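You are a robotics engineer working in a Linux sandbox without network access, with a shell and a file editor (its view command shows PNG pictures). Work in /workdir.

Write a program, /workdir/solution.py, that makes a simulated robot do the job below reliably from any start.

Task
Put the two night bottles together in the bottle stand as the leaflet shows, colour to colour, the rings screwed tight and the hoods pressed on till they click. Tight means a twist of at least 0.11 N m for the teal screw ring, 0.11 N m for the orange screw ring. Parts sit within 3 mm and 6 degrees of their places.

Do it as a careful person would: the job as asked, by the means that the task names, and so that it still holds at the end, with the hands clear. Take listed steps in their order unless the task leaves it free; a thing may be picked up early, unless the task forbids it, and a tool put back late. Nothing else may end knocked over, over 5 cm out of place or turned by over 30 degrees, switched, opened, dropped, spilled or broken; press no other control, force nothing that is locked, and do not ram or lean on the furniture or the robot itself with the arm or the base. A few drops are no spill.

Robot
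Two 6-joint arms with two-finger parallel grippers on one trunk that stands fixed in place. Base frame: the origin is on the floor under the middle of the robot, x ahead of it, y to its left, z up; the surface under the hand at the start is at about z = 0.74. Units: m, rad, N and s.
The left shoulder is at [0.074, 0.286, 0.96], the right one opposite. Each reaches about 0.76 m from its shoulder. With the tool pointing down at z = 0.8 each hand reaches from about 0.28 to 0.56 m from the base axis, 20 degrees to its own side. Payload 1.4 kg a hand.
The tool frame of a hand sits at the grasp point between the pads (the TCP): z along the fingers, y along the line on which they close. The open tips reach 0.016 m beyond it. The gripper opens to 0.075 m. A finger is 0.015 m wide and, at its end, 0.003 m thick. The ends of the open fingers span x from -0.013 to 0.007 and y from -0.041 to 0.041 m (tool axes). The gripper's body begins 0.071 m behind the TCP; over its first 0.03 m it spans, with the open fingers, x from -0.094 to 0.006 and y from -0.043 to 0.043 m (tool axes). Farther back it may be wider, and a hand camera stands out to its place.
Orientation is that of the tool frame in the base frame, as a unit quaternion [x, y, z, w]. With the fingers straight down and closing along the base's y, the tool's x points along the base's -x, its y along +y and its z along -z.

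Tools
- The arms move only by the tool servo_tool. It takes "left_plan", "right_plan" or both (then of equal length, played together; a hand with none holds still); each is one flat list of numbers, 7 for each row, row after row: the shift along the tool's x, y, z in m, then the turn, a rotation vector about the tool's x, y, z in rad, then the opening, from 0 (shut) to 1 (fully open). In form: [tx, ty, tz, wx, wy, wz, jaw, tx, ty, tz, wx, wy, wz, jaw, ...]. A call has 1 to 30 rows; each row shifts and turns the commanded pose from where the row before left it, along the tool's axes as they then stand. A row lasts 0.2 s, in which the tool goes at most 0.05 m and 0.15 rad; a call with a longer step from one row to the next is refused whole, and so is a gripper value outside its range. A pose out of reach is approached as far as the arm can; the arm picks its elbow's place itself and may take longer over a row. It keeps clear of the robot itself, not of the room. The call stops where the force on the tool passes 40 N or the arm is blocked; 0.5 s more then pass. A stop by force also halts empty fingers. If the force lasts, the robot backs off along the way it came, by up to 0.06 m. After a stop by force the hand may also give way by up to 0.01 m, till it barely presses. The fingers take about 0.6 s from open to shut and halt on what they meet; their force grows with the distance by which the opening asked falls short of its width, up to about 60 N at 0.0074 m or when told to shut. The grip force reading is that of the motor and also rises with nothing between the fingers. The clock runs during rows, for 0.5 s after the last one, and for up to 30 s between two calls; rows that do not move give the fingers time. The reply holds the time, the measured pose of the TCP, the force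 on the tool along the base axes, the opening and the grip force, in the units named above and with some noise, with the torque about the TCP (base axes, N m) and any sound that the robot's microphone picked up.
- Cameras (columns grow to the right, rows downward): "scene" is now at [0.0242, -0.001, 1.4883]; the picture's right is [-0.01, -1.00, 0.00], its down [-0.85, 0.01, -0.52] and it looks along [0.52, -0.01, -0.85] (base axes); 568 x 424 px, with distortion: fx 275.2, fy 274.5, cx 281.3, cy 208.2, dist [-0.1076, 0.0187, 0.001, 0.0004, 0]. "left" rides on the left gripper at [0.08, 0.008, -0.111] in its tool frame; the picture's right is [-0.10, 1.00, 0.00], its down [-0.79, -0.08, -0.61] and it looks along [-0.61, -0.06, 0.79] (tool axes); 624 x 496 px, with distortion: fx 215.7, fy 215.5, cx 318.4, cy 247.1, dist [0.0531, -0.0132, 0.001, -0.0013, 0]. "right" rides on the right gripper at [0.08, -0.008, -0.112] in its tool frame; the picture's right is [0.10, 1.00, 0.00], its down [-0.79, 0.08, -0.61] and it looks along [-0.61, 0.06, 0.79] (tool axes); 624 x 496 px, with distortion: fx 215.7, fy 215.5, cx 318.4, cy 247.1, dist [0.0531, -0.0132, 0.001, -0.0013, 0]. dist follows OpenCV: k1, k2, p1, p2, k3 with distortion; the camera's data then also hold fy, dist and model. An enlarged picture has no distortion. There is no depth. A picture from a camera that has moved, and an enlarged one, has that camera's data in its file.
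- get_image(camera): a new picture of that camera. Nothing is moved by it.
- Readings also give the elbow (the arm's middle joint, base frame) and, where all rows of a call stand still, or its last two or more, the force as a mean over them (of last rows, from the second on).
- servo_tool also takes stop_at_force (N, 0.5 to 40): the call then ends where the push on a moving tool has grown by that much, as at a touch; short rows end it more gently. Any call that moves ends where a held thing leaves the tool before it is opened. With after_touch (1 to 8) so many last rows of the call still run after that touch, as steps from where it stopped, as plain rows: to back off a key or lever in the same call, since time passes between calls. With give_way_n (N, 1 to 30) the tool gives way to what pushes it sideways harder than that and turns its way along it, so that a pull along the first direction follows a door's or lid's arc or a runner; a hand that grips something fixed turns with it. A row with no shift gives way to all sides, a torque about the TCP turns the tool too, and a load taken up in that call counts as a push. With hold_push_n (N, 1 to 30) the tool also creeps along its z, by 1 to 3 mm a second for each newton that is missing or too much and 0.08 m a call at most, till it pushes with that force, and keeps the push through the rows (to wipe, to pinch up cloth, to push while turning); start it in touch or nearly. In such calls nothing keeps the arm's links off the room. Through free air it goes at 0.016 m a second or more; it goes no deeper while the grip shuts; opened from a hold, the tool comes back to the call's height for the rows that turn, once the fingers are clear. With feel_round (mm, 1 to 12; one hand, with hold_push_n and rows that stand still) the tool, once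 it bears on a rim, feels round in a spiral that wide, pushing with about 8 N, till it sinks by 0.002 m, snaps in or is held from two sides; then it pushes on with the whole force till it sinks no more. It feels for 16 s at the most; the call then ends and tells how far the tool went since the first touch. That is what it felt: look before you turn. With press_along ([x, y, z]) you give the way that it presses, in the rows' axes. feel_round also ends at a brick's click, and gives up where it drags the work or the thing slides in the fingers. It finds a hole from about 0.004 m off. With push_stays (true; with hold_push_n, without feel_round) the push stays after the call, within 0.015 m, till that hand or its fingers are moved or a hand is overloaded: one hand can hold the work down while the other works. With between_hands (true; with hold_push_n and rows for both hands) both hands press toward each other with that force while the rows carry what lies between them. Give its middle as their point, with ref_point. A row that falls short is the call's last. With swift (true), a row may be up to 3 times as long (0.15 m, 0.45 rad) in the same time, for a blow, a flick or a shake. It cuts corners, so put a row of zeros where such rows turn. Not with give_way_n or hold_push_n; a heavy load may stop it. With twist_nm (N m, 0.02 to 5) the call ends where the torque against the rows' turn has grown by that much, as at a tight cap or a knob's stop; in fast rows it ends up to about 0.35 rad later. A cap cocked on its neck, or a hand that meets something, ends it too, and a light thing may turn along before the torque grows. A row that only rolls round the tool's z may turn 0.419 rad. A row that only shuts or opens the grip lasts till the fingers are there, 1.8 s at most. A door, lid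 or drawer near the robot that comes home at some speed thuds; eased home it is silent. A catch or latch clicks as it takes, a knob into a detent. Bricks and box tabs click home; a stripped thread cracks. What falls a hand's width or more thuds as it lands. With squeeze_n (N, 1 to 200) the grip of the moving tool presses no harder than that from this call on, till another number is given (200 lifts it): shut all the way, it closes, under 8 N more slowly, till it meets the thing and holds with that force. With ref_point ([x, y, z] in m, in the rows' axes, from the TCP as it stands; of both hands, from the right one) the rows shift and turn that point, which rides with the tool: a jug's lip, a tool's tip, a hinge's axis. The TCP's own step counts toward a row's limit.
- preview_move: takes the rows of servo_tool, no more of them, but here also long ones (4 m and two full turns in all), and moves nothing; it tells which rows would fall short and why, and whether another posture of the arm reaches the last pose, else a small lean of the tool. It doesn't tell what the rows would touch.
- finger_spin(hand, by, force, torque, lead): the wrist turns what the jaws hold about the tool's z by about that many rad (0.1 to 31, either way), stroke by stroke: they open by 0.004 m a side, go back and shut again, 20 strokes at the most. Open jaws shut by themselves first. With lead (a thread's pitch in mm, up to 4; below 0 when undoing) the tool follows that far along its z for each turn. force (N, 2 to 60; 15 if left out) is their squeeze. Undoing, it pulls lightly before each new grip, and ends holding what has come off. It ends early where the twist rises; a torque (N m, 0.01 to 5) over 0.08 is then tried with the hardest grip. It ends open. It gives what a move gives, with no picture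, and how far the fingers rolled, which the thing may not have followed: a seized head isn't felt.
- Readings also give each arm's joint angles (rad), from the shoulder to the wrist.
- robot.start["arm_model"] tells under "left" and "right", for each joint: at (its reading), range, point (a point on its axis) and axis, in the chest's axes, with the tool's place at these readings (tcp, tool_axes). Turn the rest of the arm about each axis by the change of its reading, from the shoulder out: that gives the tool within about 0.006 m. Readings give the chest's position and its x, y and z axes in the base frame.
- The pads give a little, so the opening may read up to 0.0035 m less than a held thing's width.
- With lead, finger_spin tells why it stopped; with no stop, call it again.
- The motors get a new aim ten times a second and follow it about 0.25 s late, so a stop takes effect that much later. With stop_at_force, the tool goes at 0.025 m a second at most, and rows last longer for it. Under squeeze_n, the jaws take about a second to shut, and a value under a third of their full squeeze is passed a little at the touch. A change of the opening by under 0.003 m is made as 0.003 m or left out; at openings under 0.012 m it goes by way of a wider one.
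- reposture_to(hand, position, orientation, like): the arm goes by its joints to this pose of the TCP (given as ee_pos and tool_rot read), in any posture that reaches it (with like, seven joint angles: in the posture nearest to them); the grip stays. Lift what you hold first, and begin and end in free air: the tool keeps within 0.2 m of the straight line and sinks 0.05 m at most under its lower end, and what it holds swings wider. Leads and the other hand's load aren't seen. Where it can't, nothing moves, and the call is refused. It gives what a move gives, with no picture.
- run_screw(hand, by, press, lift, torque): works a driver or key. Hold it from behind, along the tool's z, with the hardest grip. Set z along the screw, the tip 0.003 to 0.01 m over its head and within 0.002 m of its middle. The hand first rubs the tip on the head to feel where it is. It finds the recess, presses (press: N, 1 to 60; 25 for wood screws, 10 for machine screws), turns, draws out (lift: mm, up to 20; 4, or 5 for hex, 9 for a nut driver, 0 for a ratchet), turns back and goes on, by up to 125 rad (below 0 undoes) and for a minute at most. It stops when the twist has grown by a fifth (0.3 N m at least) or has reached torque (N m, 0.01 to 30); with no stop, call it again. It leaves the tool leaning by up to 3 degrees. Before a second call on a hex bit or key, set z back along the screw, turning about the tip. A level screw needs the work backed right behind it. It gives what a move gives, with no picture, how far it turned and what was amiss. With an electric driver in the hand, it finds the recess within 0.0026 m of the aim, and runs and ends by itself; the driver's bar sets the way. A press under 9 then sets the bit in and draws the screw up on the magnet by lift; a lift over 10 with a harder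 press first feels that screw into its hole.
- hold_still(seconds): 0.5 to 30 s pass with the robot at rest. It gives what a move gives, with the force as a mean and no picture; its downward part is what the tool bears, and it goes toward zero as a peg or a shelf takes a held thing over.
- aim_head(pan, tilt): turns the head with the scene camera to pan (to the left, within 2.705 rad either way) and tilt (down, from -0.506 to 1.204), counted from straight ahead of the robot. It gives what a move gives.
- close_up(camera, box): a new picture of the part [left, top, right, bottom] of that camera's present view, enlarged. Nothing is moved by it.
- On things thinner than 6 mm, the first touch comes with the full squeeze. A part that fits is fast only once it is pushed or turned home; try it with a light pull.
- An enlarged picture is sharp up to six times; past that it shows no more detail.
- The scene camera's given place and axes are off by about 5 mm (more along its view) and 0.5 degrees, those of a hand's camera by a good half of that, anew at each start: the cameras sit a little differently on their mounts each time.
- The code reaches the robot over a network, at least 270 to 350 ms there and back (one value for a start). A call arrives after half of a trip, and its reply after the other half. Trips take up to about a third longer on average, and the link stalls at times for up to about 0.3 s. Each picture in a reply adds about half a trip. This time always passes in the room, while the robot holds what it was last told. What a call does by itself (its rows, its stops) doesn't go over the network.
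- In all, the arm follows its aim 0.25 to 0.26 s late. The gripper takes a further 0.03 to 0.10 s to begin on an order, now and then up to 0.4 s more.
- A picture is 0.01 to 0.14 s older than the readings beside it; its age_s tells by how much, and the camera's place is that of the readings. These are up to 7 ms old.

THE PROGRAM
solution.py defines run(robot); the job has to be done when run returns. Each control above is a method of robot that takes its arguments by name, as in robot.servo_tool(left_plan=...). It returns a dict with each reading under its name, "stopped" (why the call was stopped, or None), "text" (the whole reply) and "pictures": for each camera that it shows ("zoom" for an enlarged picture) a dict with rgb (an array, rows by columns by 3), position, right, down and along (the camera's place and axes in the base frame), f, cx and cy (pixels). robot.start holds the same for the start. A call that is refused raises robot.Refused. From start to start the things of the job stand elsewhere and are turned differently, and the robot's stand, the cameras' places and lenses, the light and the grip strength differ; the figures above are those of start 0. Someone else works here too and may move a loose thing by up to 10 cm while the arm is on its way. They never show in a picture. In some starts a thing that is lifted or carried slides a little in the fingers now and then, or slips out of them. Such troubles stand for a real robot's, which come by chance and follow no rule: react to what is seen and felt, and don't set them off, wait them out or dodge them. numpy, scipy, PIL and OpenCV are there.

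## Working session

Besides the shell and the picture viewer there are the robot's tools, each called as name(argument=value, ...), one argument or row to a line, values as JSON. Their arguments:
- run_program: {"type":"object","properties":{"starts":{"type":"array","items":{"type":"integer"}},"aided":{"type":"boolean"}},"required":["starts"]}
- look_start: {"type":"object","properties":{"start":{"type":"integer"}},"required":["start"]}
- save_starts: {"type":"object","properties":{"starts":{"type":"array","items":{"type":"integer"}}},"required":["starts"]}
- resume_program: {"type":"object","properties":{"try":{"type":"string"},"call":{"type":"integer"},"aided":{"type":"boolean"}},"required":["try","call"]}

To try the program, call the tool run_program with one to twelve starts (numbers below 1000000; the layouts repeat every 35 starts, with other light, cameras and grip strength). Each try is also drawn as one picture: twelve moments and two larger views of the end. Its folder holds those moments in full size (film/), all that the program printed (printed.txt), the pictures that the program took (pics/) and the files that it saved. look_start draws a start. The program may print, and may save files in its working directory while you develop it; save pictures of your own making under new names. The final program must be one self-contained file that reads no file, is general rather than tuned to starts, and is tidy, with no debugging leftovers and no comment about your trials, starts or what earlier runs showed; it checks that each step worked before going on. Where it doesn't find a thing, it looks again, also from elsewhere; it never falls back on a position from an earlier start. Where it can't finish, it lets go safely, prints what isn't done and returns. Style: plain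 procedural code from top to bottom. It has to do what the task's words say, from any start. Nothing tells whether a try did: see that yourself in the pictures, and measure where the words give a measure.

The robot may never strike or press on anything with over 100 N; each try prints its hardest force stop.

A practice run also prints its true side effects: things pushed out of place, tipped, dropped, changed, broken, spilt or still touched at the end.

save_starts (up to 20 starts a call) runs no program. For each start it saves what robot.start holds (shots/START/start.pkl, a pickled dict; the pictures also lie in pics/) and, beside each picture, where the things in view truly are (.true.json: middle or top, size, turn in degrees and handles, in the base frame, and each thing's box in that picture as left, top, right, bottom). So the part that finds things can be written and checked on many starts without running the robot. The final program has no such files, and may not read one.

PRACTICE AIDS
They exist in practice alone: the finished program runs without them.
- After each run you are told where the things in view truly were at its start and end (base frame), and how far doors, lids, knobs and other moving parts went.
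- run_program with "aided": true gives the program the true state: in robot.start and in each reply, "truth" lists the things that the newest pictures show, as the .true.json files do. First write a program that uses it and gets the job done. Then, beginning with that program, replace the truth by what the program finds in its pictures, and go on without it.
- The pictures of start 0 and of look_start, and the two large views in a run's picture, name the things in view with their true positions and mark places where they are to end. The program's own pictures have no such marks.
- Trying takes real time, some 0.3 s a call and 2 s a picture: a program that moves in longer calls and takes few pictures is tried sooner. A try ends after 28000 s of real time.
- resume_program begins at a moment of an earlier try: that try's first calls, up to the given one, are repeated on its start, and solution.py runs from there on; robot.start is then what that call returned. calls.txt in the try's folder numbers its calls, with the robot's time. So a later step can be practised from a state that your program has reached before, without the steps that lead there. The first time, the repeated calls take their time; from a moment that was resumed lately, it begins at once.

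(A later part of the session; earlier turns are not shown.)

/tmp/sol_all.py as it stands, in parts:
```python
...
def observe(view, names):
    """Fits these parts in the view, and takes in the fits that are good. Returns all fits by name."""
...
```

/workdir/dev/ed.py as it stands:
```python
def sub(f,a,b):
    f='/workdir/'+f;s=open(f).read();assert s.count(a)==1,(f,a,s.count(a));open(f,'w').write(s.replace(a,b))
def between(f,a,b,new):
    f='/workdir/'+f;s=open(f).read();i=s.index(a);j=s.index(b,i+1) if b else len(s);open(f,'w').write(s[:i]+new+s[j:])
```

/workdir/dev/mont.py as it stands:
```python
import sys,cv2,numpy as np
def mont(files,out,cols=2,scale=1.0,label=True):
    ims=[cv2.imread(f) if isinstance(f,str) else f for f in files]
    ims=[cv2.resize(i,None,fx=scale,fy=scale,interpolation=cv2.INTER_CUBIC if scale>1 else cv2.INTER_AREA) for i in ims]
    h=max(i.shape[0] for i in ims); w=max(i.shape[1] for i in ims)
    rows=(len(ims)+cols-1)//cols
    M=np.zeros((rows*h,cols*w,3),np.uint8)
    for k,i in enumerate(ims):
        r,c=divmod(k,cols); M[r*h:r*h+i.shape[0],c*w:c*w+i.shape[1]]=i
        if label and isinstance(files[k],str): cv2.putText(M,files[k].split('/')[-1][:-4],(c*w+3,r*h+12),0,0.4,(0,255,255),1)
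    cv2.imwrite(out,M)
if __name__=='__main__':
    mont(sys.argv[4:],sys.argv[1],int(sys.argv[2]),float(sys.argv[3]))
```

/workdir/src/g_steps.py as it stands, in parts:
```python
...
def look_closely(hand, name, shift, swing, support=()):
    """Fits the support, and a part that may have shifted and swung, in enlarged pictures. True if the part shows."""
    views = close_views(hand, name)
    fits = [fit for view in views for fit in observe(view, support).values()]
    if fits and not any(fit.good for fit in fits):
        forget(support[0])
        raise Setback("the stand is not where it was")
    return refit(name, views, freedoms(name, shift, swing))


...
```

```bash
cd /workdir; cut -c1-210 runs/029_start5/log.txt | sed -n 1,90p
```

```text
#464 CHECKPOINT next teal ring t 952.4 cpu 1
#468  check scene ttea:0.78/0 otea:0.83/0 tbot:0.73/0 orin:0.59/0 tsoc:0.69/0 obot:0.88/0 osoc:0.74/1 trin:0.81/0 tsle:0.88/2 osle:0.72/1 thoo:0.63/1 missing []
#468  check scene ttea:0.76/0 ttub:0.92/0 otea:0.41/0 tbot:0.88/2 orin:0.59/0 tsoc:0.68/0 obot:0.83/0 osoc:0.70/1 trin:0.84/0 tsle:0.81/1 osle:0.83/1 ohoo:0.81/1 thoo:0.61/1 missing []
#468  check scene ttea:0.78/0 ttub:0.84/0 otea:0.44/0 tbot:0.90/2 orin:0.60/0 tsoc:0.64/0 obot:0.80/0 osoc:0.69/1 tsle:0.71/1 ohoo:0.81/1 missing []
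#468  search scene missing []
#469  check scene trin:0.67/0 missing []
#469 pick teal ring left ring's rim lean -130 az 60 cost 13.1 open 75.0
#470  travel left [382.7, 297.4, 873.3] miss [2.7, -0.4, 1.1] F [1.1, 1.2, -0.3] T [0.03, 0.04, 0.05] o 0.0745/0.1
#471  check left trin:0.70/0 thoo:0.70/1 osle:0.72/2 ttea:0.78/0 tbot:0.51/5 otea:0.62/0 orin:0.62/3 obot:0.67/3 tsoc:0.80/2 tsle:0.71/2 osoc:0.78/2 missing []
#476   appr 0 True miss [-0.8, 0.9, -0.6] rot 0.5 F [-0.4, 0.7, 2.3] T [-0.04, 0.05, -0.05] o 0.0745/0.1
#477  look True teal ring trin:0.63/0 x  [0.2, -0.4] true [389, 287, 748] t180 est-true [-0.6, 2.4, 0.7]
#479   appr 22.0 True miss [0.8, -0.7, 0.4] rot 0.5 F [0.1, -0.4, 2.4] T [0.01, 0.09, 0.0] o 0.0745/0.1
#480  look True teal ring trin:0.68/0 x  [0.2, -0.4] true [389, 287, 748] t180 est-true [-0.6, 2.6, 0.7]
#483   appr 8.0 True miss [0.5, 0.2, 1.5] rot 0.6 F [0.5, -0.1, 0.9] T [0.02, 0.05, -0.01] o 0.0745/0.0
#484  look True teal ring trin:0.74/0 x  [0.2, -0.4] true [389, 287, 748] t180 est-true [-0.6, 2.7, 0.8]
#486   appr 0 True miss [1.0, -0.5, -0.5] rot 0.2 F [-2.3, -1.4, 2.3] T [0.01, 0.03, 0.03] o 0.0745/0.1
#487   jaws 0 F [-0.1, -0.0, 1.0] T [0.06, 0.07, 0.03] o 0.0558/16.4
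#488   rise F [0.6, 0.4, -2.0] T [0.05, -0.07, 0.0] o 0.0558/16.4
#488 put_down teal ring
#490  travel left [300.0, 254.3, 930.8] miss [2.0, 1.0, 1.9] F [-0.6, -1.5, 1.3] T [0.06, -0.09, -0.06] o 0.0554/15.9
#491  check left ttea:0.69/4 thoo:0.60/1 otea:0.48/0 orin:0.54/1 tbot:0.74/0 osle:0.60/1 obot:0.89/1 tsoc:0.79/1 osoc:0.80/1 tsle:0.69/1 ohoo:0.65/0 missing []
#492  look True teal ring trin:0.70/0 x [-1.9, 0.1, 7.7] [-0.1, -0.2] true [299, 234, 929] t61 est-true [0.1, 3.8, 0.8]
#502   appr 12.0 True miss [-0.1, -1.2, -0.1] rot 0.2 F [-1.3, -1.0, 2.4] T [-0.03, 0.05, 0.02] o 0.0554/16.4
#505   appr 1.0 True miss [1.6, 1.3, 0.2] rot 0.3 F [-0.0, 1.4, -1.1] T [-0.06, 0.02, 0.01] o 0.0554/16.4
#505   unload from [298.5, 252.7, 821.8] F [-0.0, 1.4, -1.1] T [-0.06, 0.02, 0.01] o 0.0554/16.4
#505   unloaded [298.5, 252.7, 821.8] F [-0.0, 1.4, -1.1] T [-0.06, 0.02, 0.01] o 0.0554/16.4
#506   jaws 69.0 F [-0.2, 1.1, -2.1] T [-0.03, 0.02, 0.05] o 0.0694/0.0
#507   rise F [0.9, 1.2, -2.7] T [0.0, -0.04, 0.04] o 0.0694/0.1
#507 CHECKPOINT next teal ring t 1047.2 cpu 11
#508  travel left [250.0, 500.0, 1000.0] miss [-4.1, 3.2, -0.1] F [-2.4, -3.0, -2.0] T [-0.06, 0.02, 0.04] o 0.0694/0.1
#512  check scene ttea:0.86/0 otea:0.79/0 tbot:0.75/0 orin:0.61/0 tsoc:0.71/0 obot:0.88/0 osoc:0.72/0 tsle:0.84/2 osle:0.74/1 thoo:0.63/1 missing ['teal ring']
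#512  check scene ttea:0.70/0 ttub:0.92/0 otea:0.43/0 tbot:0.87/1 orin:0.59/0 tsoc:0.67/0 obot:0.84/0 osoc:0.72/1 tsle:0.66/1 osle:0.75/0 ohoo:0.73/1 thoo:0.66/1 missing ['teal ring']
#512  check scene ttea:0.79/0 ttub:0.95/1 otea:0.42/0 tbot:0.90/2 orin:0.59/0 tsoc:0.64/0 obot:0.79/0 osoc:0.68/0 tsle:0.66/1 ohoo:0.81/1 missing ['teal ring']
#512   found teal ring [300.0, 283.2, 748.5] tilt 0 true [301, 279, 748] t0 est-true [-1.0, 4.2, 0.5]
#512  search scene missing []
#512 pick teal ring left ring lean 0 az 310 cost 0.7 open 72.3
#513  travel left [300.4, 282.7, 874.0] miss [-0.1, -1.3, 1.2] F [3.7, -0.7, -0.1] T [-0.02, 0.05, -0.03] o 0.0725/0.1
#514  check left trin:0.81/0 missing []
#519   appr 0 True miss [-0.1, -0.2, -0.0] rot 0.1 F [-0.2, 0.2, 2.1] T [0.0, 0.03, -0.05] o 0.0725/0.0
#520  look True teal ring trin:0.79/0 x  [-0.0, -0.0] true [301, 279, 748] t0 est-true [-2.0, 4.9, 0.4]
#522   appr 22.0 True miss [0.2, -0.6, -0.5] rot 0.2 F [-0.0, -0.2, 1.8] T [0.05, 0.02, -0.01] o 0.0725/0.1
#523  look True teal ring trin:0.76/0 x  [-0.1, -0.0] true [301, 279, 748] t0 est-true [-2.1, 4.9, 0.4]
#526   appr 8.0 True miss [0.2, -0.3, 0.0] rot 0.3 F [-0.6, -0.5, 2.1] T [0.08, 0.0, 0.04] o 0.0725/0.1
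#527  look True teal ring trin:0.77/0 x  [-0.2, -0.0] true [301, 279, 748] t0 est-true [-2.1, 4.9, 0.4]
#530   appr 0 True miss [0.6, 0.2, 0.5] rot 0.6 F [-2.6, 0.3, 1.7] T [0.05, 0.0, 0.03] o 0.0725/0.0
#531   jaws 0 F [0.2, -0.4, 1.0] T [0.08, -0.06, 0.02] o 0.0491/15.5
#532   rise F [0.6, 0.2, -2.3] T [-0.03, -0.06, -0.01] o 0.0491/16.2
#532 seat teal ring cost 0.5
#534  travel left [353.6, -36.2, 931.0] miss [0.8, -1.8, 4.4] F [-2.7, 2.8, -0.8] T [-0.02, 0.04, -0.02] o 0.0491/15.8
#535  check left ttea:0.79/1 ttub:0.83/0 otea:0.80/2 tbot:0.85/0 orin:0.64/0 tsoc:0.52/2 obot:0.72/1 osoc:0.67/1 ohoo:0.61/3 thoo:0.62/1 missing []
#536  travel right [241.7, -342.3, 940.0] miss [2.2, 0.6, -0.0] F [1.3, -2.2, 0.9] T [-0.02, 0.05, -0.04] o 0.0745/0.1
#537  check right ohoo:0.73/0 ttea:0.79/0 ttub:0.79/1 tbot:0.97/0 tsoc:0.81/0 otea:1.00/0 orin:0.63/0 obot:0.98/0 osoc:0.96/1 tsle:0.92/0 missing []
#537  watch True
#539  look True teal ring tsoc:0.83/8 tbot:0.78/3 ttub:0.96/1 ttea:0.74/0 trin:0.67/1 | tsoc:0.92/3 tbot:0.78/1 ttub:0.85/1 ttea:0.74/3 trin:0.67/0 x [0.8, 0.2, 23.0] [-0.0, 0.0] true [355, -39, 912] t1 est-tru
#541   appr 49.0 True miss [-0.4, 0.4, -0.4] rot 0.5 F [1.7, -1.2, 1.4] T [0.04, 0.01, -0.05] o 0.0491/16.3
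#544   appr 23.0 True miss [0.4, -0.4, 1.2] rot 0.3 F [-0.0, -0.5, 1.7] T [0.02, -0.02, 0.05] o 0.0491/15.8
#546  look True teal ring tsoc:0.89/1 tbot:0.70/3 ttub:0.83/0 ttea:0.80/1 trin:0.81/1 | tsoc:0.89/2 tbot:0.80/2 ttea:0.67/1 trin:0.67/0 x [1.0, 0.2, 22.6] [0.0, 0.0] true [353, -44, 879] t0 est-true [-0.6, 7.5,
#550   appr 12.0 True miss [-0.0, 0.6, -0.2] rot 0.1 F [-1.1, 0.7, 0.8] T [0.06, -0.04, 0.04] o 0.0491/15.7
#554   appr 0 True miss [1.2, 1.0, -0.0] rot 0.3 F [-0.4, 0.6, 1.2] T [0.08, 0.07, 0.03] o 0.0491/14.4
#556  look True teal ring tsoc:0.88/2 tbot:0.76/15 ttea:0.33/1 trin:0.78/3 | tsoc:0.86/3 tbot:0.81/3 ttea:0.51/1 trin:0.68/2 x [1.5, 0.2, 22.5] [0.2, 0.5] true [354, -44, 858] t0 est-true [-1.1, 7.6, -1.1]
#556   unload from [353.6, -35.3, 870.9] F [-0.4, 0.6, 1.2] T [0.08, 0.07, 0.03] o 0.0491/14.4
#556   unloaded [353.6, -35.3, 870.9] F [-0.4, 0.6, 1.2] T [0.08, 0.07, 0.03] o 0.0491/14.4
#557   jaws 63.3 F [0.1, -0.3, 0.6] T [0.04, -0.02, -0.01] o 0.0632/0.1
#558   rise F [0.9, -0.8, -1.8] T [0.0, -0.06, 0.0] o 0.0632/0.0
#560  look True teal ring tsoc:0.89/2 tbot:0.68/2 ttea:0.42/0 trin:0.79/1 | tsoc:0.85/3 tbot:0.84/0 ttea:0.59/4 trin:0.64/2 x [0.0, 0.2, 94.7] [0.2, -0.3] true [353, -44, 857] t0 est-true [-0.2, 7.6, -1.3]
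#560 CHECKPOINT next teal ring t 1146.1 cpu 18
#560 strokes teal ring right [ 10. 130. 180.]
#561  travel left [250.0, 500.0, 1000.0] miss [-3.7, 1.1, -3.0] F [3.3, 2.7, 1.7] T [0.04, -0.02, 0.04] o 0.0632/0.0
#562  travel right [353.5, -37.4, 908.9] miss [4.1, 0.5, 0.4] F [-1.8, -1.2, -0.1] T [0.0, 0.07, 0.06] o 0.0745/0.1
#563  check right otea:0.66/0 ttea:0.84/0 orin:0.70/7 trin:0.70/1 obot:0.59/1 tbot:0.85/0 osoc:0.66/3 tsoc:0.68/2 osle:0.65/1 thoo:0.47/10 missing []
#564  travel left [295.3, 287.8, 940.0] miss [0.8, -1.5, -2.5] F [2.6, 1.7, 0.8] T [0.09, 0.07, 0.05] o 0.0749/0.0
#565  check left thoo:0.72/0 ttea:0.88/0 trin:0.63/0 osle:0.75/1 tbot:0.69/0 orin:0.74/1 obot:0.81/0 tsoc:0.78/0 tsle:0.85/0 osoc:0.75/1 ohoo:0.86/0 missing []
#565  watch True
#569   appr 12.0 True miss [-0.4, -0.7, 0.3] rot 0.1 F [-1.2, -1.0, 1.5] T [0.08, 0.04, 0.05] o 0.0745/0.0
#571  look True teal ring tsoc:0.95/3 tbot:0.55/1 ttea:0.56/0 trin:0.85/1 | tsoc:0.85/0 tbot:0.68/2 ttea:0.58/6 trin:0.73/4 x [-0.1, 0.1, 94.9] [-0.0, -0.0] true [353, -44, 857] t0 est-true [0.3, 7.0, -1.0]
#574   appr 0 True miss [-0.5, -0.4, 0.4] rot 0.5 F [1.3, 0.6, 1.2] T [-0.05, 0.06, 0.03] o 0.0745/0.1
#575   jaws 0 F [-2.3, -2.1, 0.5] T [0.0, -0.05, 0.04] o 0.0558/38.6
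#576   bear 16 [353.5, -37.2, 856.6] F [-0.9, -0.4, 12.1] T [0.1, -0.1, 0.03] o 0.0558/38.2
#577   press [353.6, -37.7, 856.0] F [-1.0, -0.9, 16.7] T [0.17, -0.12, 0.0] o 0.0558/38.7
#578   unload from [349.2, -38.3, 854.5] F [-1.3, 0.5, 15.4] T [-0.22, 0.1, 0.02] o 0.0558/38.2
#579   bear -14 [349.7, -37.7, 855.5] F [-3.6, -2.6, 5.9] T [-0.06, 0.02, 0.07] o 0.0558/37.8
#580   bear -1 [349.7, -37.9, 855.7] F [1.9, 3.2, 8.5] T [-0.19, 0.01, 0.0] o 0.0558/38.2
#581   unloaded [350.0, -37.9, 856.4] F [-0.7, 1.0, 3.4] T [-0.08, 0.07, 0.02] o 0.0558/38.3
#582   jaws 75.0 F [-3.6, -2.6, 0.0] T [0.03, 0.06, 0.04] o 0.0749/0.1
#583   rise F [-1.5, -0.6, -1.7] T [0.04, -0.01, 0.04] o 0.0749/0.1
#587  look True teal ring tsoc:0.94/3 tbot:0.53/1 ttea:0.59/1 trin:0.85/1 | tsoc:0.92/0 tbot:0.69/2 ttea:0.62/5 trin:0.74/4 x [-0.1, -0.1, 92.9] [-0.0, -0.0] true [353, -44, 855] t0 est-true [0.7, 7.4, -1.0]
#590   appr 0 True miss [0.9, -0.3, -0.3] rot 0.3 F [-1.3, -1.6, 1.2] T [-0.04, 0.03, -0.06] o 0.0749/0.1
#591   jaws 0 F [-0.6, -1.1, 1.4] T [-0.01, 0.05, -0.03] o 0.0554/37.9
#592   bear 15 [352.9, -37.5, 855.1] F [1.3, 1.7, 13.7] T [-0.02, 0.08, -0.05] o 0.0554/37.9
#593   press [352.3, -37.1, 854.7] F [0.9, 0.9, 16.1] T [-0.08, 0.1, 0.01] o 0.0554/37.4
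```

View /workdir/runs/029_start5/film.png

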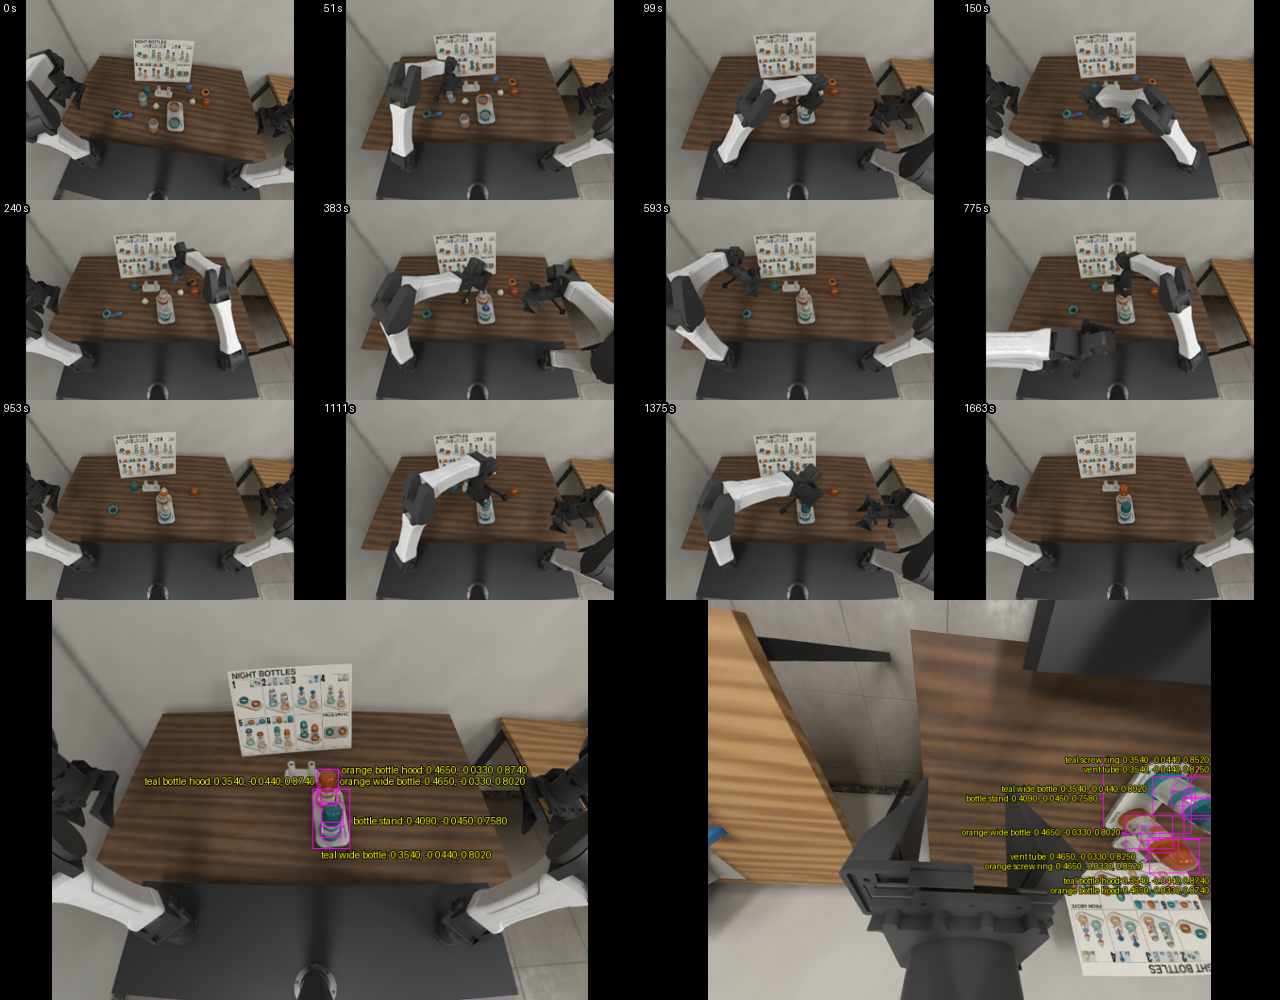

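```bash
cd /workdir; cut -c1-260 runs/029_start5/log.txt | sed -n '/CHECKPOINT next orange hood/,$p' | head -90
```

```text
#682 CHECKPOINT next orange hood t 1417.5 cpu 31
#682 pick orange hood right hood lean 20 az 10 cost 1.1 open 75.0
#683  travel left [250.0, 500.0, 1000.0] miss [2.9, -0.9, -4.4] F [-2.4, -3.2, -2.0] T [-0.01, 0.0, 0.05] o 0.0686/0.1
#684  travel right [524.3, -236.4, 875.3] miss [4.8, 0.1, -1.2] F [-5.6, -0.8, -0.1] T [0.01, 0.09, 0.07] o 0.0749/0.1
#685  check right ohoo:0.71/0 orin:0.70/0 obot:0.60/0 osoc:0.73/0 tsle:0.66/1 osle:0.59/0 missing []
#690   appr 0 True miss [-0.6, 1.0, -0.6] rot 0.2 F [-0.2, 0.1, 2.1] T [-0.05, 0.09, -0.02] o 0.0749/0.0
#691  look True orange hood ohoo:0.70/1 x  [0.6, -1.1] true [529, -246, 767] t0 est-true [-1.9, 9.4, -0.9]
#693   appr 22.0 True miss [0.5, 0.2, 1.7] rot 0.2 F [0.9, 0.6, 1.6] T [-0.03, 0.09, -0.06] o 0.0749/0.0
#694  look True orange hood ohoo:0.65/0 x  [0.7, -1.5] true [529, -246, 767] t0 est-true [-2.0, 9.3, -0.8]
#697   appr 8.0 True miss [0.2, 0.8, 1.2] rot 0.3 F [-0.2, 0.5, 2.4] T [-0.02, 0.06, -0.04] o 0.0749/0.0
#698  look True orange hood ohoo:0.62/0 x  [0.8, -1.6] true [529, -246, 767] t0 est-true [-1.9, 9.3, -0.9]
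#700   appr 0 True miss [0.9, 0.5, 0.6] rot 0.2 F [-4.6, 0.2, 1.8] T [-0.06, 0.02, 0.0] o 0.0749/0.0
#701   jaws 0 F [-1.8, -0.2, 1.2] T [-0.01, 0.0, -0.02] o 0.0511/14.6
#702   rise F [0.8, -0.0, -2.8] T [0.02, -0.02, -0.03] o 0.0511/15.3
#702 seat orange hood cost 0.7
#703  travel right [461.4, -26.5, 939.2] miss [3.3, 1.4, 3.0] F [5.6, 4.0, 0.9] T [-0.03, 0.05, 0.07] o 0.0511/14.4
#704  check right thoo:0.72/0 orin:0.57/0 tbot:0.85/0 obot:0.68/0 osoc:0.70/4 missing []
#705  travel left [328.0, 197.9, 940.0] miss [2.8, -6.7, 1.9] F [3.3, -0.4, 1.1] T [0.03, 0.07, 0.07] o 0.0745/0.1
#706  check left thoo:0.77/5 tbot:0.45/1 otea:0.46/1 orin:0.47/1 osle:0.66/5 tsoc:0.26/0! obot:0.54/11 osoc:0.50/1 tsle:0.85/0 missing []
#706  watch True
#708  look True orange hood osoc:0.25/5! obot:0.40/7 otea:0.17/0! orin:0.21/0! ohoo:0.47/0 | orin:0.63/1 ohoo:0.69/1 x [7.8, 0.1, 30.9] [-0.4, 2.1] true [461, -34, 932] t3 est-true [-0.1, 7.8, -1.7]
#710   appr 49.0 True miss [0.1, -0.9, -0.1] rot 0.2 F [6.1, 4.2, 0.8] T [0.01, 0.08, -0.01] o 0.0511/15.2
#713   appr 27.0 True miss [-0.4, 0.1, 1.0] rot 0.2 F [3.2, 2.6, 0.9] T [-0.11, 0.03, -0.05] o 0.0562/21.9
#715  look True orange hood osoc:0.34/11! obot:0.44/1 orin:0.19/2! ohoo:0.40/1 | orin:0.75/0 ohoo:0.65/1 x [7.8, 0.1, 30.9] [-0.5, 2.6] true [463, -35, 903] t1 est-true [-0.5, 8.1, -1.8]
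#721   appr 16.0 True miss [0.9, -0.1, 1.1] rot 0.4 F [0.6, 0.8, 2.1] T [-0.04, 0.09, -0.03] o 0.0562/21.6
#725   appr 0 True miss [-0.6, -2.8, 0.2] rot 0.8 F [-0.4, -0.2, 1.7] T [0.01, 0.02, 0.01] o 0.0562/21.5
#727  look True orange hood osoc:0.27/10! obot:0.30/3! orin:0.03/0! ohoo:0.69/1 | obot:0.71/1 orin:0.92/1 ohoo:0.38/0 x [5.3, 0.1, 24.7] [-0.6, 3.0] true [464, -33, 877] t0 est-true [-0.6, 7.7, 4.2]
#728   rise F [0.9, 0.4, -2.5] T [0.07, -0.05, 0.01] o 0.0562/20.8
#731   appr 27.0 True miss [0.2, 1.4, 1.7] rot 0.2 F [4.2, 2.5, 0.8] T [-0.04, 0.1, 0.06] o 0.0562/20.8
#733  look True orange hood osoc:0.29/7! obot:0.22/2! orin:0.16/0! ohoo:0.77/1 | orin:0.67/0 ohoo:0.31/2! x [5.7, 0.1, 24.7] [-0.6, 3.5] true [462, -36, 894] t1 est-true [-0.3, 8.8, 5.9]
#736   appr 16.0 True miss [0.3, 0.4, 0.7] rot 0.2 F [5.4, 3.6, 0.2] T [-0.11, 0.04, 0.0] o 0.0562/21.3
#741   appr 0 False miss [-1.6, -0.8, -3.7] rot 1.0 F [-2.0, -1.1, 9.0] T [-0.05, 0.17, -0.01] o 0.0562/21.4
#743  look True orange hood osoc:0.28/10! obot:0.43/4 orin:0.23/0! ohoo:0.72/4 | obot:0.73/0 orin:0.64/1 ohoo:0.33/2! x [6.0, 0.1, 24.6] [-0.6, 4.5] true [465, -34, 875] t0 est-true [-1.3, 8.8, 5.5]
#744   rise F [0.6, 0.4, -2.6] T [0.02, -0.08, 0.05] o 0.0562/21.3
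#744   appr 27.0 True miss [-2.1, -2.5, 1.5] rot 0.5 F [0.6, 0.4, -2.6] T [0.02, -0.08, 0.05] o 0.0562/21.3
#746  look True orange hood osoc:0.33/7! obot:0.44/1 orin:0.20/1! ohoo:0.75/0 | orin:0.65/2 ohoo:0.36/0 x [5.5, 0.1, 24.7] [-0.6, 4.5] true [465, -33, 893] t1 est-true [-0.7, 8.3, 5.2]
#749   appr 16.0 True miss [-0.6, -0.2, -0.6] rot 0.5 F [3.9, 3.2, 1.3] T [-0.07, 0.02, 0.02] o 0.0562/21.2
#754   appr 0 False miss [-3.4, -2.6, -3.4] rot 1.4 F [0.7, 1.0, 9.8] T [-0.06, 0.08, -0.05] o 0.0562/20.3
#756  look True orange hood osoc:0.27/9! obot:0.34/11! orin:0.19/0! ohoo:0.62/1 | obot:0.73/1 orin:0.59/1 ohoo:0.39/0 x [5.6, 0.1, 24.6] [-0.6, 6.0] true [467, -32, 875] t1 est-true [-1.6, 7.5, 5.0]
#757   rise F [0.3, 0.6, -2.7] T [0.02, -0.06, 0.04] o 0.0562/21.3
#757 PRINT the orange hood does not go down into its place
#758   unload from [460.7, -28.0, 900.4] F [0.0, 0.6, -2.7] T [0.02, -0.04, -0.03] o 0.0562/21.1
#758   unloaded [460.7, -28.0, 900.4] F [0.0, 0.6, -2.7] T [0.02, -0.04, -0.03] o 0.0562/21.1
#760 CHECKPOINT next orange hood t 1572.4 cpu 45
#761  travel left [250.0, 500.0, 1000.0] miss [2.5, -3.4, -3.2] F [-3.0, -2.2, -2.2] T [-0.01, -0.07, -0.05] o 0.0745/0.1
#762  travel right [250.0, -500.0, 1000.0] miss [-0.7, 3.0, -0.3] F [3.2, -2.6, 0.9] T [-0.07, -0.02, -0.05] o 0.0562/20.4
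#766  check scene thoo:0.55/0 otea:0.32/0 tbot:0.68/0 orin:0.42/1! tsoc:0.64/0 obot:1.00/3 osoc:0.62/1 tsle:0.85/2 osle:0.76/1 missing []
#766  check scene thoo:0.82/2 otea:0.23/0! tbot:0.90/3 orin:0.43/1! tsoc:0.63/1 obot:0.86/3 osoc:0.63/1 tsle:0.72/1 osle:0.70/0 missing []
#766  check scene thoo:0.90/2 otea:0.25/0! tbot:0.90/2 orin:0.56/1 tsoc:0.65/0 obot:0.91/2 osoc:0.64/0 tsle:0.74/0 missing []
#766  search scene missing []
#766 seat orange hood cost 0.6
#767  travel right [458.4, -29.5, 932.8] miss [4.7, 0.8, -2.9] F [-5.3, -3.6, -1.3] T [-0.02, 0.06, 0.07] o 0.0562/21.3
#768  check right thoo:0.68/0 otea:0.56/0 orin:0.46/0 obot:0.61/2 osoc:0.60/3 missing []
#769  travel left [368.8, 217.4, 940.0] miss [5.9, -5.8, 3.0] F [1.0, 0.0, -0.0] T [0.08, 0.08, 0.05] o 0.0745/0.1
#770  check left osle:0.69/0 thoo:0.75/1 trin:0.63/0 otea:0.97/0 orin:0.56/1 tbot:0.68/3 obot:0.83/0 tsoc:0.77/2 tsle:0.62/0 osoc:0.74/1 missing []
#770  watch True
#772  look True orange hood osoc:0.87/8 obot:0.60/9 otea:0.39/4 orin:0.72/14 ohoo:0.81/1 | otea:0.43/1 orin:0.44/1! ohoo:0.55/2 x [10.3, 0.0, 27.5] [-0.7, 6.1] true [458, -37, 933] t1 est-true [-2.5, 8.7, 0.3]
#776   appr 49.0 True miss [0.2, 0.2, -0.1] rot 0.1 F [1.2, 1.0, 1.8] T [-0.1, 0.02, 0.0] o 0.0562/20.7
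#779   appr 27.0 True miss [0.0, -0.4, -0.3] rot 0.4 F [-0.1, -0.4, 2.0] T [-0.04, 0.02, 0.0] o 0.0562/21.1
#781  look True orange hood osoc:0.90/9 obot:0.55/9 orin:0.74/18 ohoo:0.73/0 | orin:0.71/1 ohoo:0.59/1 x [9.6, -0.0, 29.4] [-0.8, 6.7] true [466, -35, 902] t1 est-true [-2.0, 7.3, -0.6]
#784   appr 16.0 True miss [0.5, -0.0, 0.0] rot 0.3 F [2.1, 1.0, 1.6] T [-0.02, 0.04, 0.07] o 0.0562/21.2
#789   appr 0 True miss [-0.3, -0.3, 0.3] rot 0.2 F [-1.2, -1.1, 1.9] T [-0.04, 0.06, 0.03] o 0.0562/20.5
#791  look True orange hood osoc:0.90/7 obot:0.58/3 orin:0.98/0 ohoo:0.67/1 | obot:0.69/0 orin:0.90/0 ohoo:0.61/0 x [9.7, -0.1, 29.5] [-0.8, 6.8] true [465, -34, 876] t0 est-true [-1.1, 8.3, -0.6]
#792   jaws 0 F [-4.8, -3.1, 1.6] T [-0.04, 0.03, 0.05] o 0.0558/44.8
#793   bear 5 [460.2, -27.5, 878.5] F [-4.3, -2.7, 5.1] T [-0.03, 0.01, 0.03] o 0.0558/44.8
#794   bear 5 [460.1, -28.0, 877.7] F [0.8, 0.3, 12.0] T [0.03, 0.1, 0.05] o 0.0558/44.3
#795   TEXT heard: snap
#795   bear 5 [458.6, -28.2, 875.9] F [-0.5, -0.3, 13.8] T [-0.04, 0.05, 0.08] o 0.0558/44.7
#795   pressed [458.6, -28.2, 875.9] F [-0.5, -0.3, 13.8] T [-0.04, 0.05, 0.08] o 0.0558/44.7 1
#795   unload from [458.6, -28.2, 875.9] F [-0.5, -0.3, 13.8] T [-0.04, 0.05, 0.08] o 0.0558/44.7
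#796   bear -13 [460.4, -27.1, 878.5] F [-5.2, -3.7, 0.5] T [0.04, -0.06, 0.06] o 0.0558/44.8
#796   unloaded [460.4, -27.1, 878.5] F [-5.2, -3.7, 0.5] T [0.04, -0.06, 0.06] o 0.0558/44.8
#797   jaws 69.0 F [-0.3, -0.2, 0.1] T [-0.02, -0.01, -0.03] o 0.0686/0.1
#798   rise F [0.3, 0.5, -2.6] T [0.03, -0.07, 0.03] o 0.0686/0.1
#800  look True orange hood osoc:0.91/3 obot:0.61/4 orin:0.53/1 ohoo:0.61/1 | obot:0.77/0 orin:0.54/1 ohoo:0.42/1 x [0.3, -0.1, 93.8] [0.1, -0.8] true [465, -33, 874] t0 est-true [-1.3, 7.1, 0.0]
#801  travel left [250.0, 500.0, 1000.0] miss [0.7, -2.0, -4.0] F [-2.9, -2.6, -2.1] T [-0.02, -0.07, -0.03] o 0.0745/0.1
#802  travel right [250.0, -500.0, 1000.0] miss [3.3, -0.0, 3.4] F [-2.5, 2.8, -1.9] T [0.01, 0.01, -0.02] o 0.0686/0.1
#802 PRINT Both bottles are put together.
#802 END t 1662.5 cpu 53
```

```bash
cd /workdir/runs/029_start5; ls o70* o71* o72*; python3 ../../dev/mont.py /workdir/v/a.png 3 0.8 o706.jpg o707.jpg o708.jpg o714.jpg o726.jpg o727.jpg
```

```text
o704.jpg
o706.jpg
o707.jpg
o708.jpg
o714.jpg
o715.jpg
o726.jpg
o727.jpg
```

View /workdir/v/a.png

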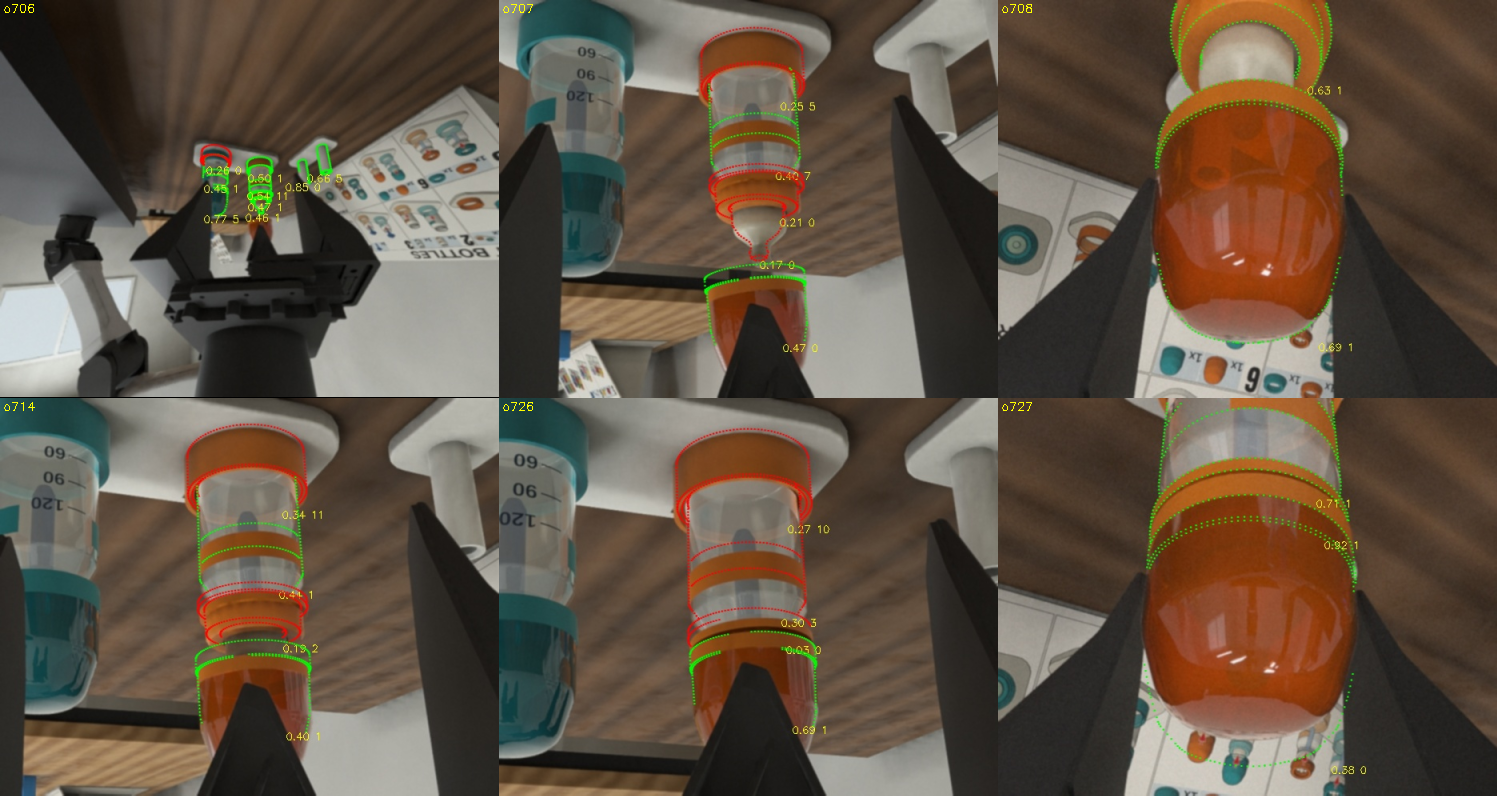

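```bash
cd /workdir/dev; python3 - <<'E'
from ed import *
sub('src/g_steps.py','''    fits = [fit for view in views for fit in observe(view, support).values()]
''','''    fits = [fit for view in views for fit in (observe if view.camera == hand else observe_all)(view, support).values()]
''')
E
python3 -c "import load"
```

```text
(no output)
```

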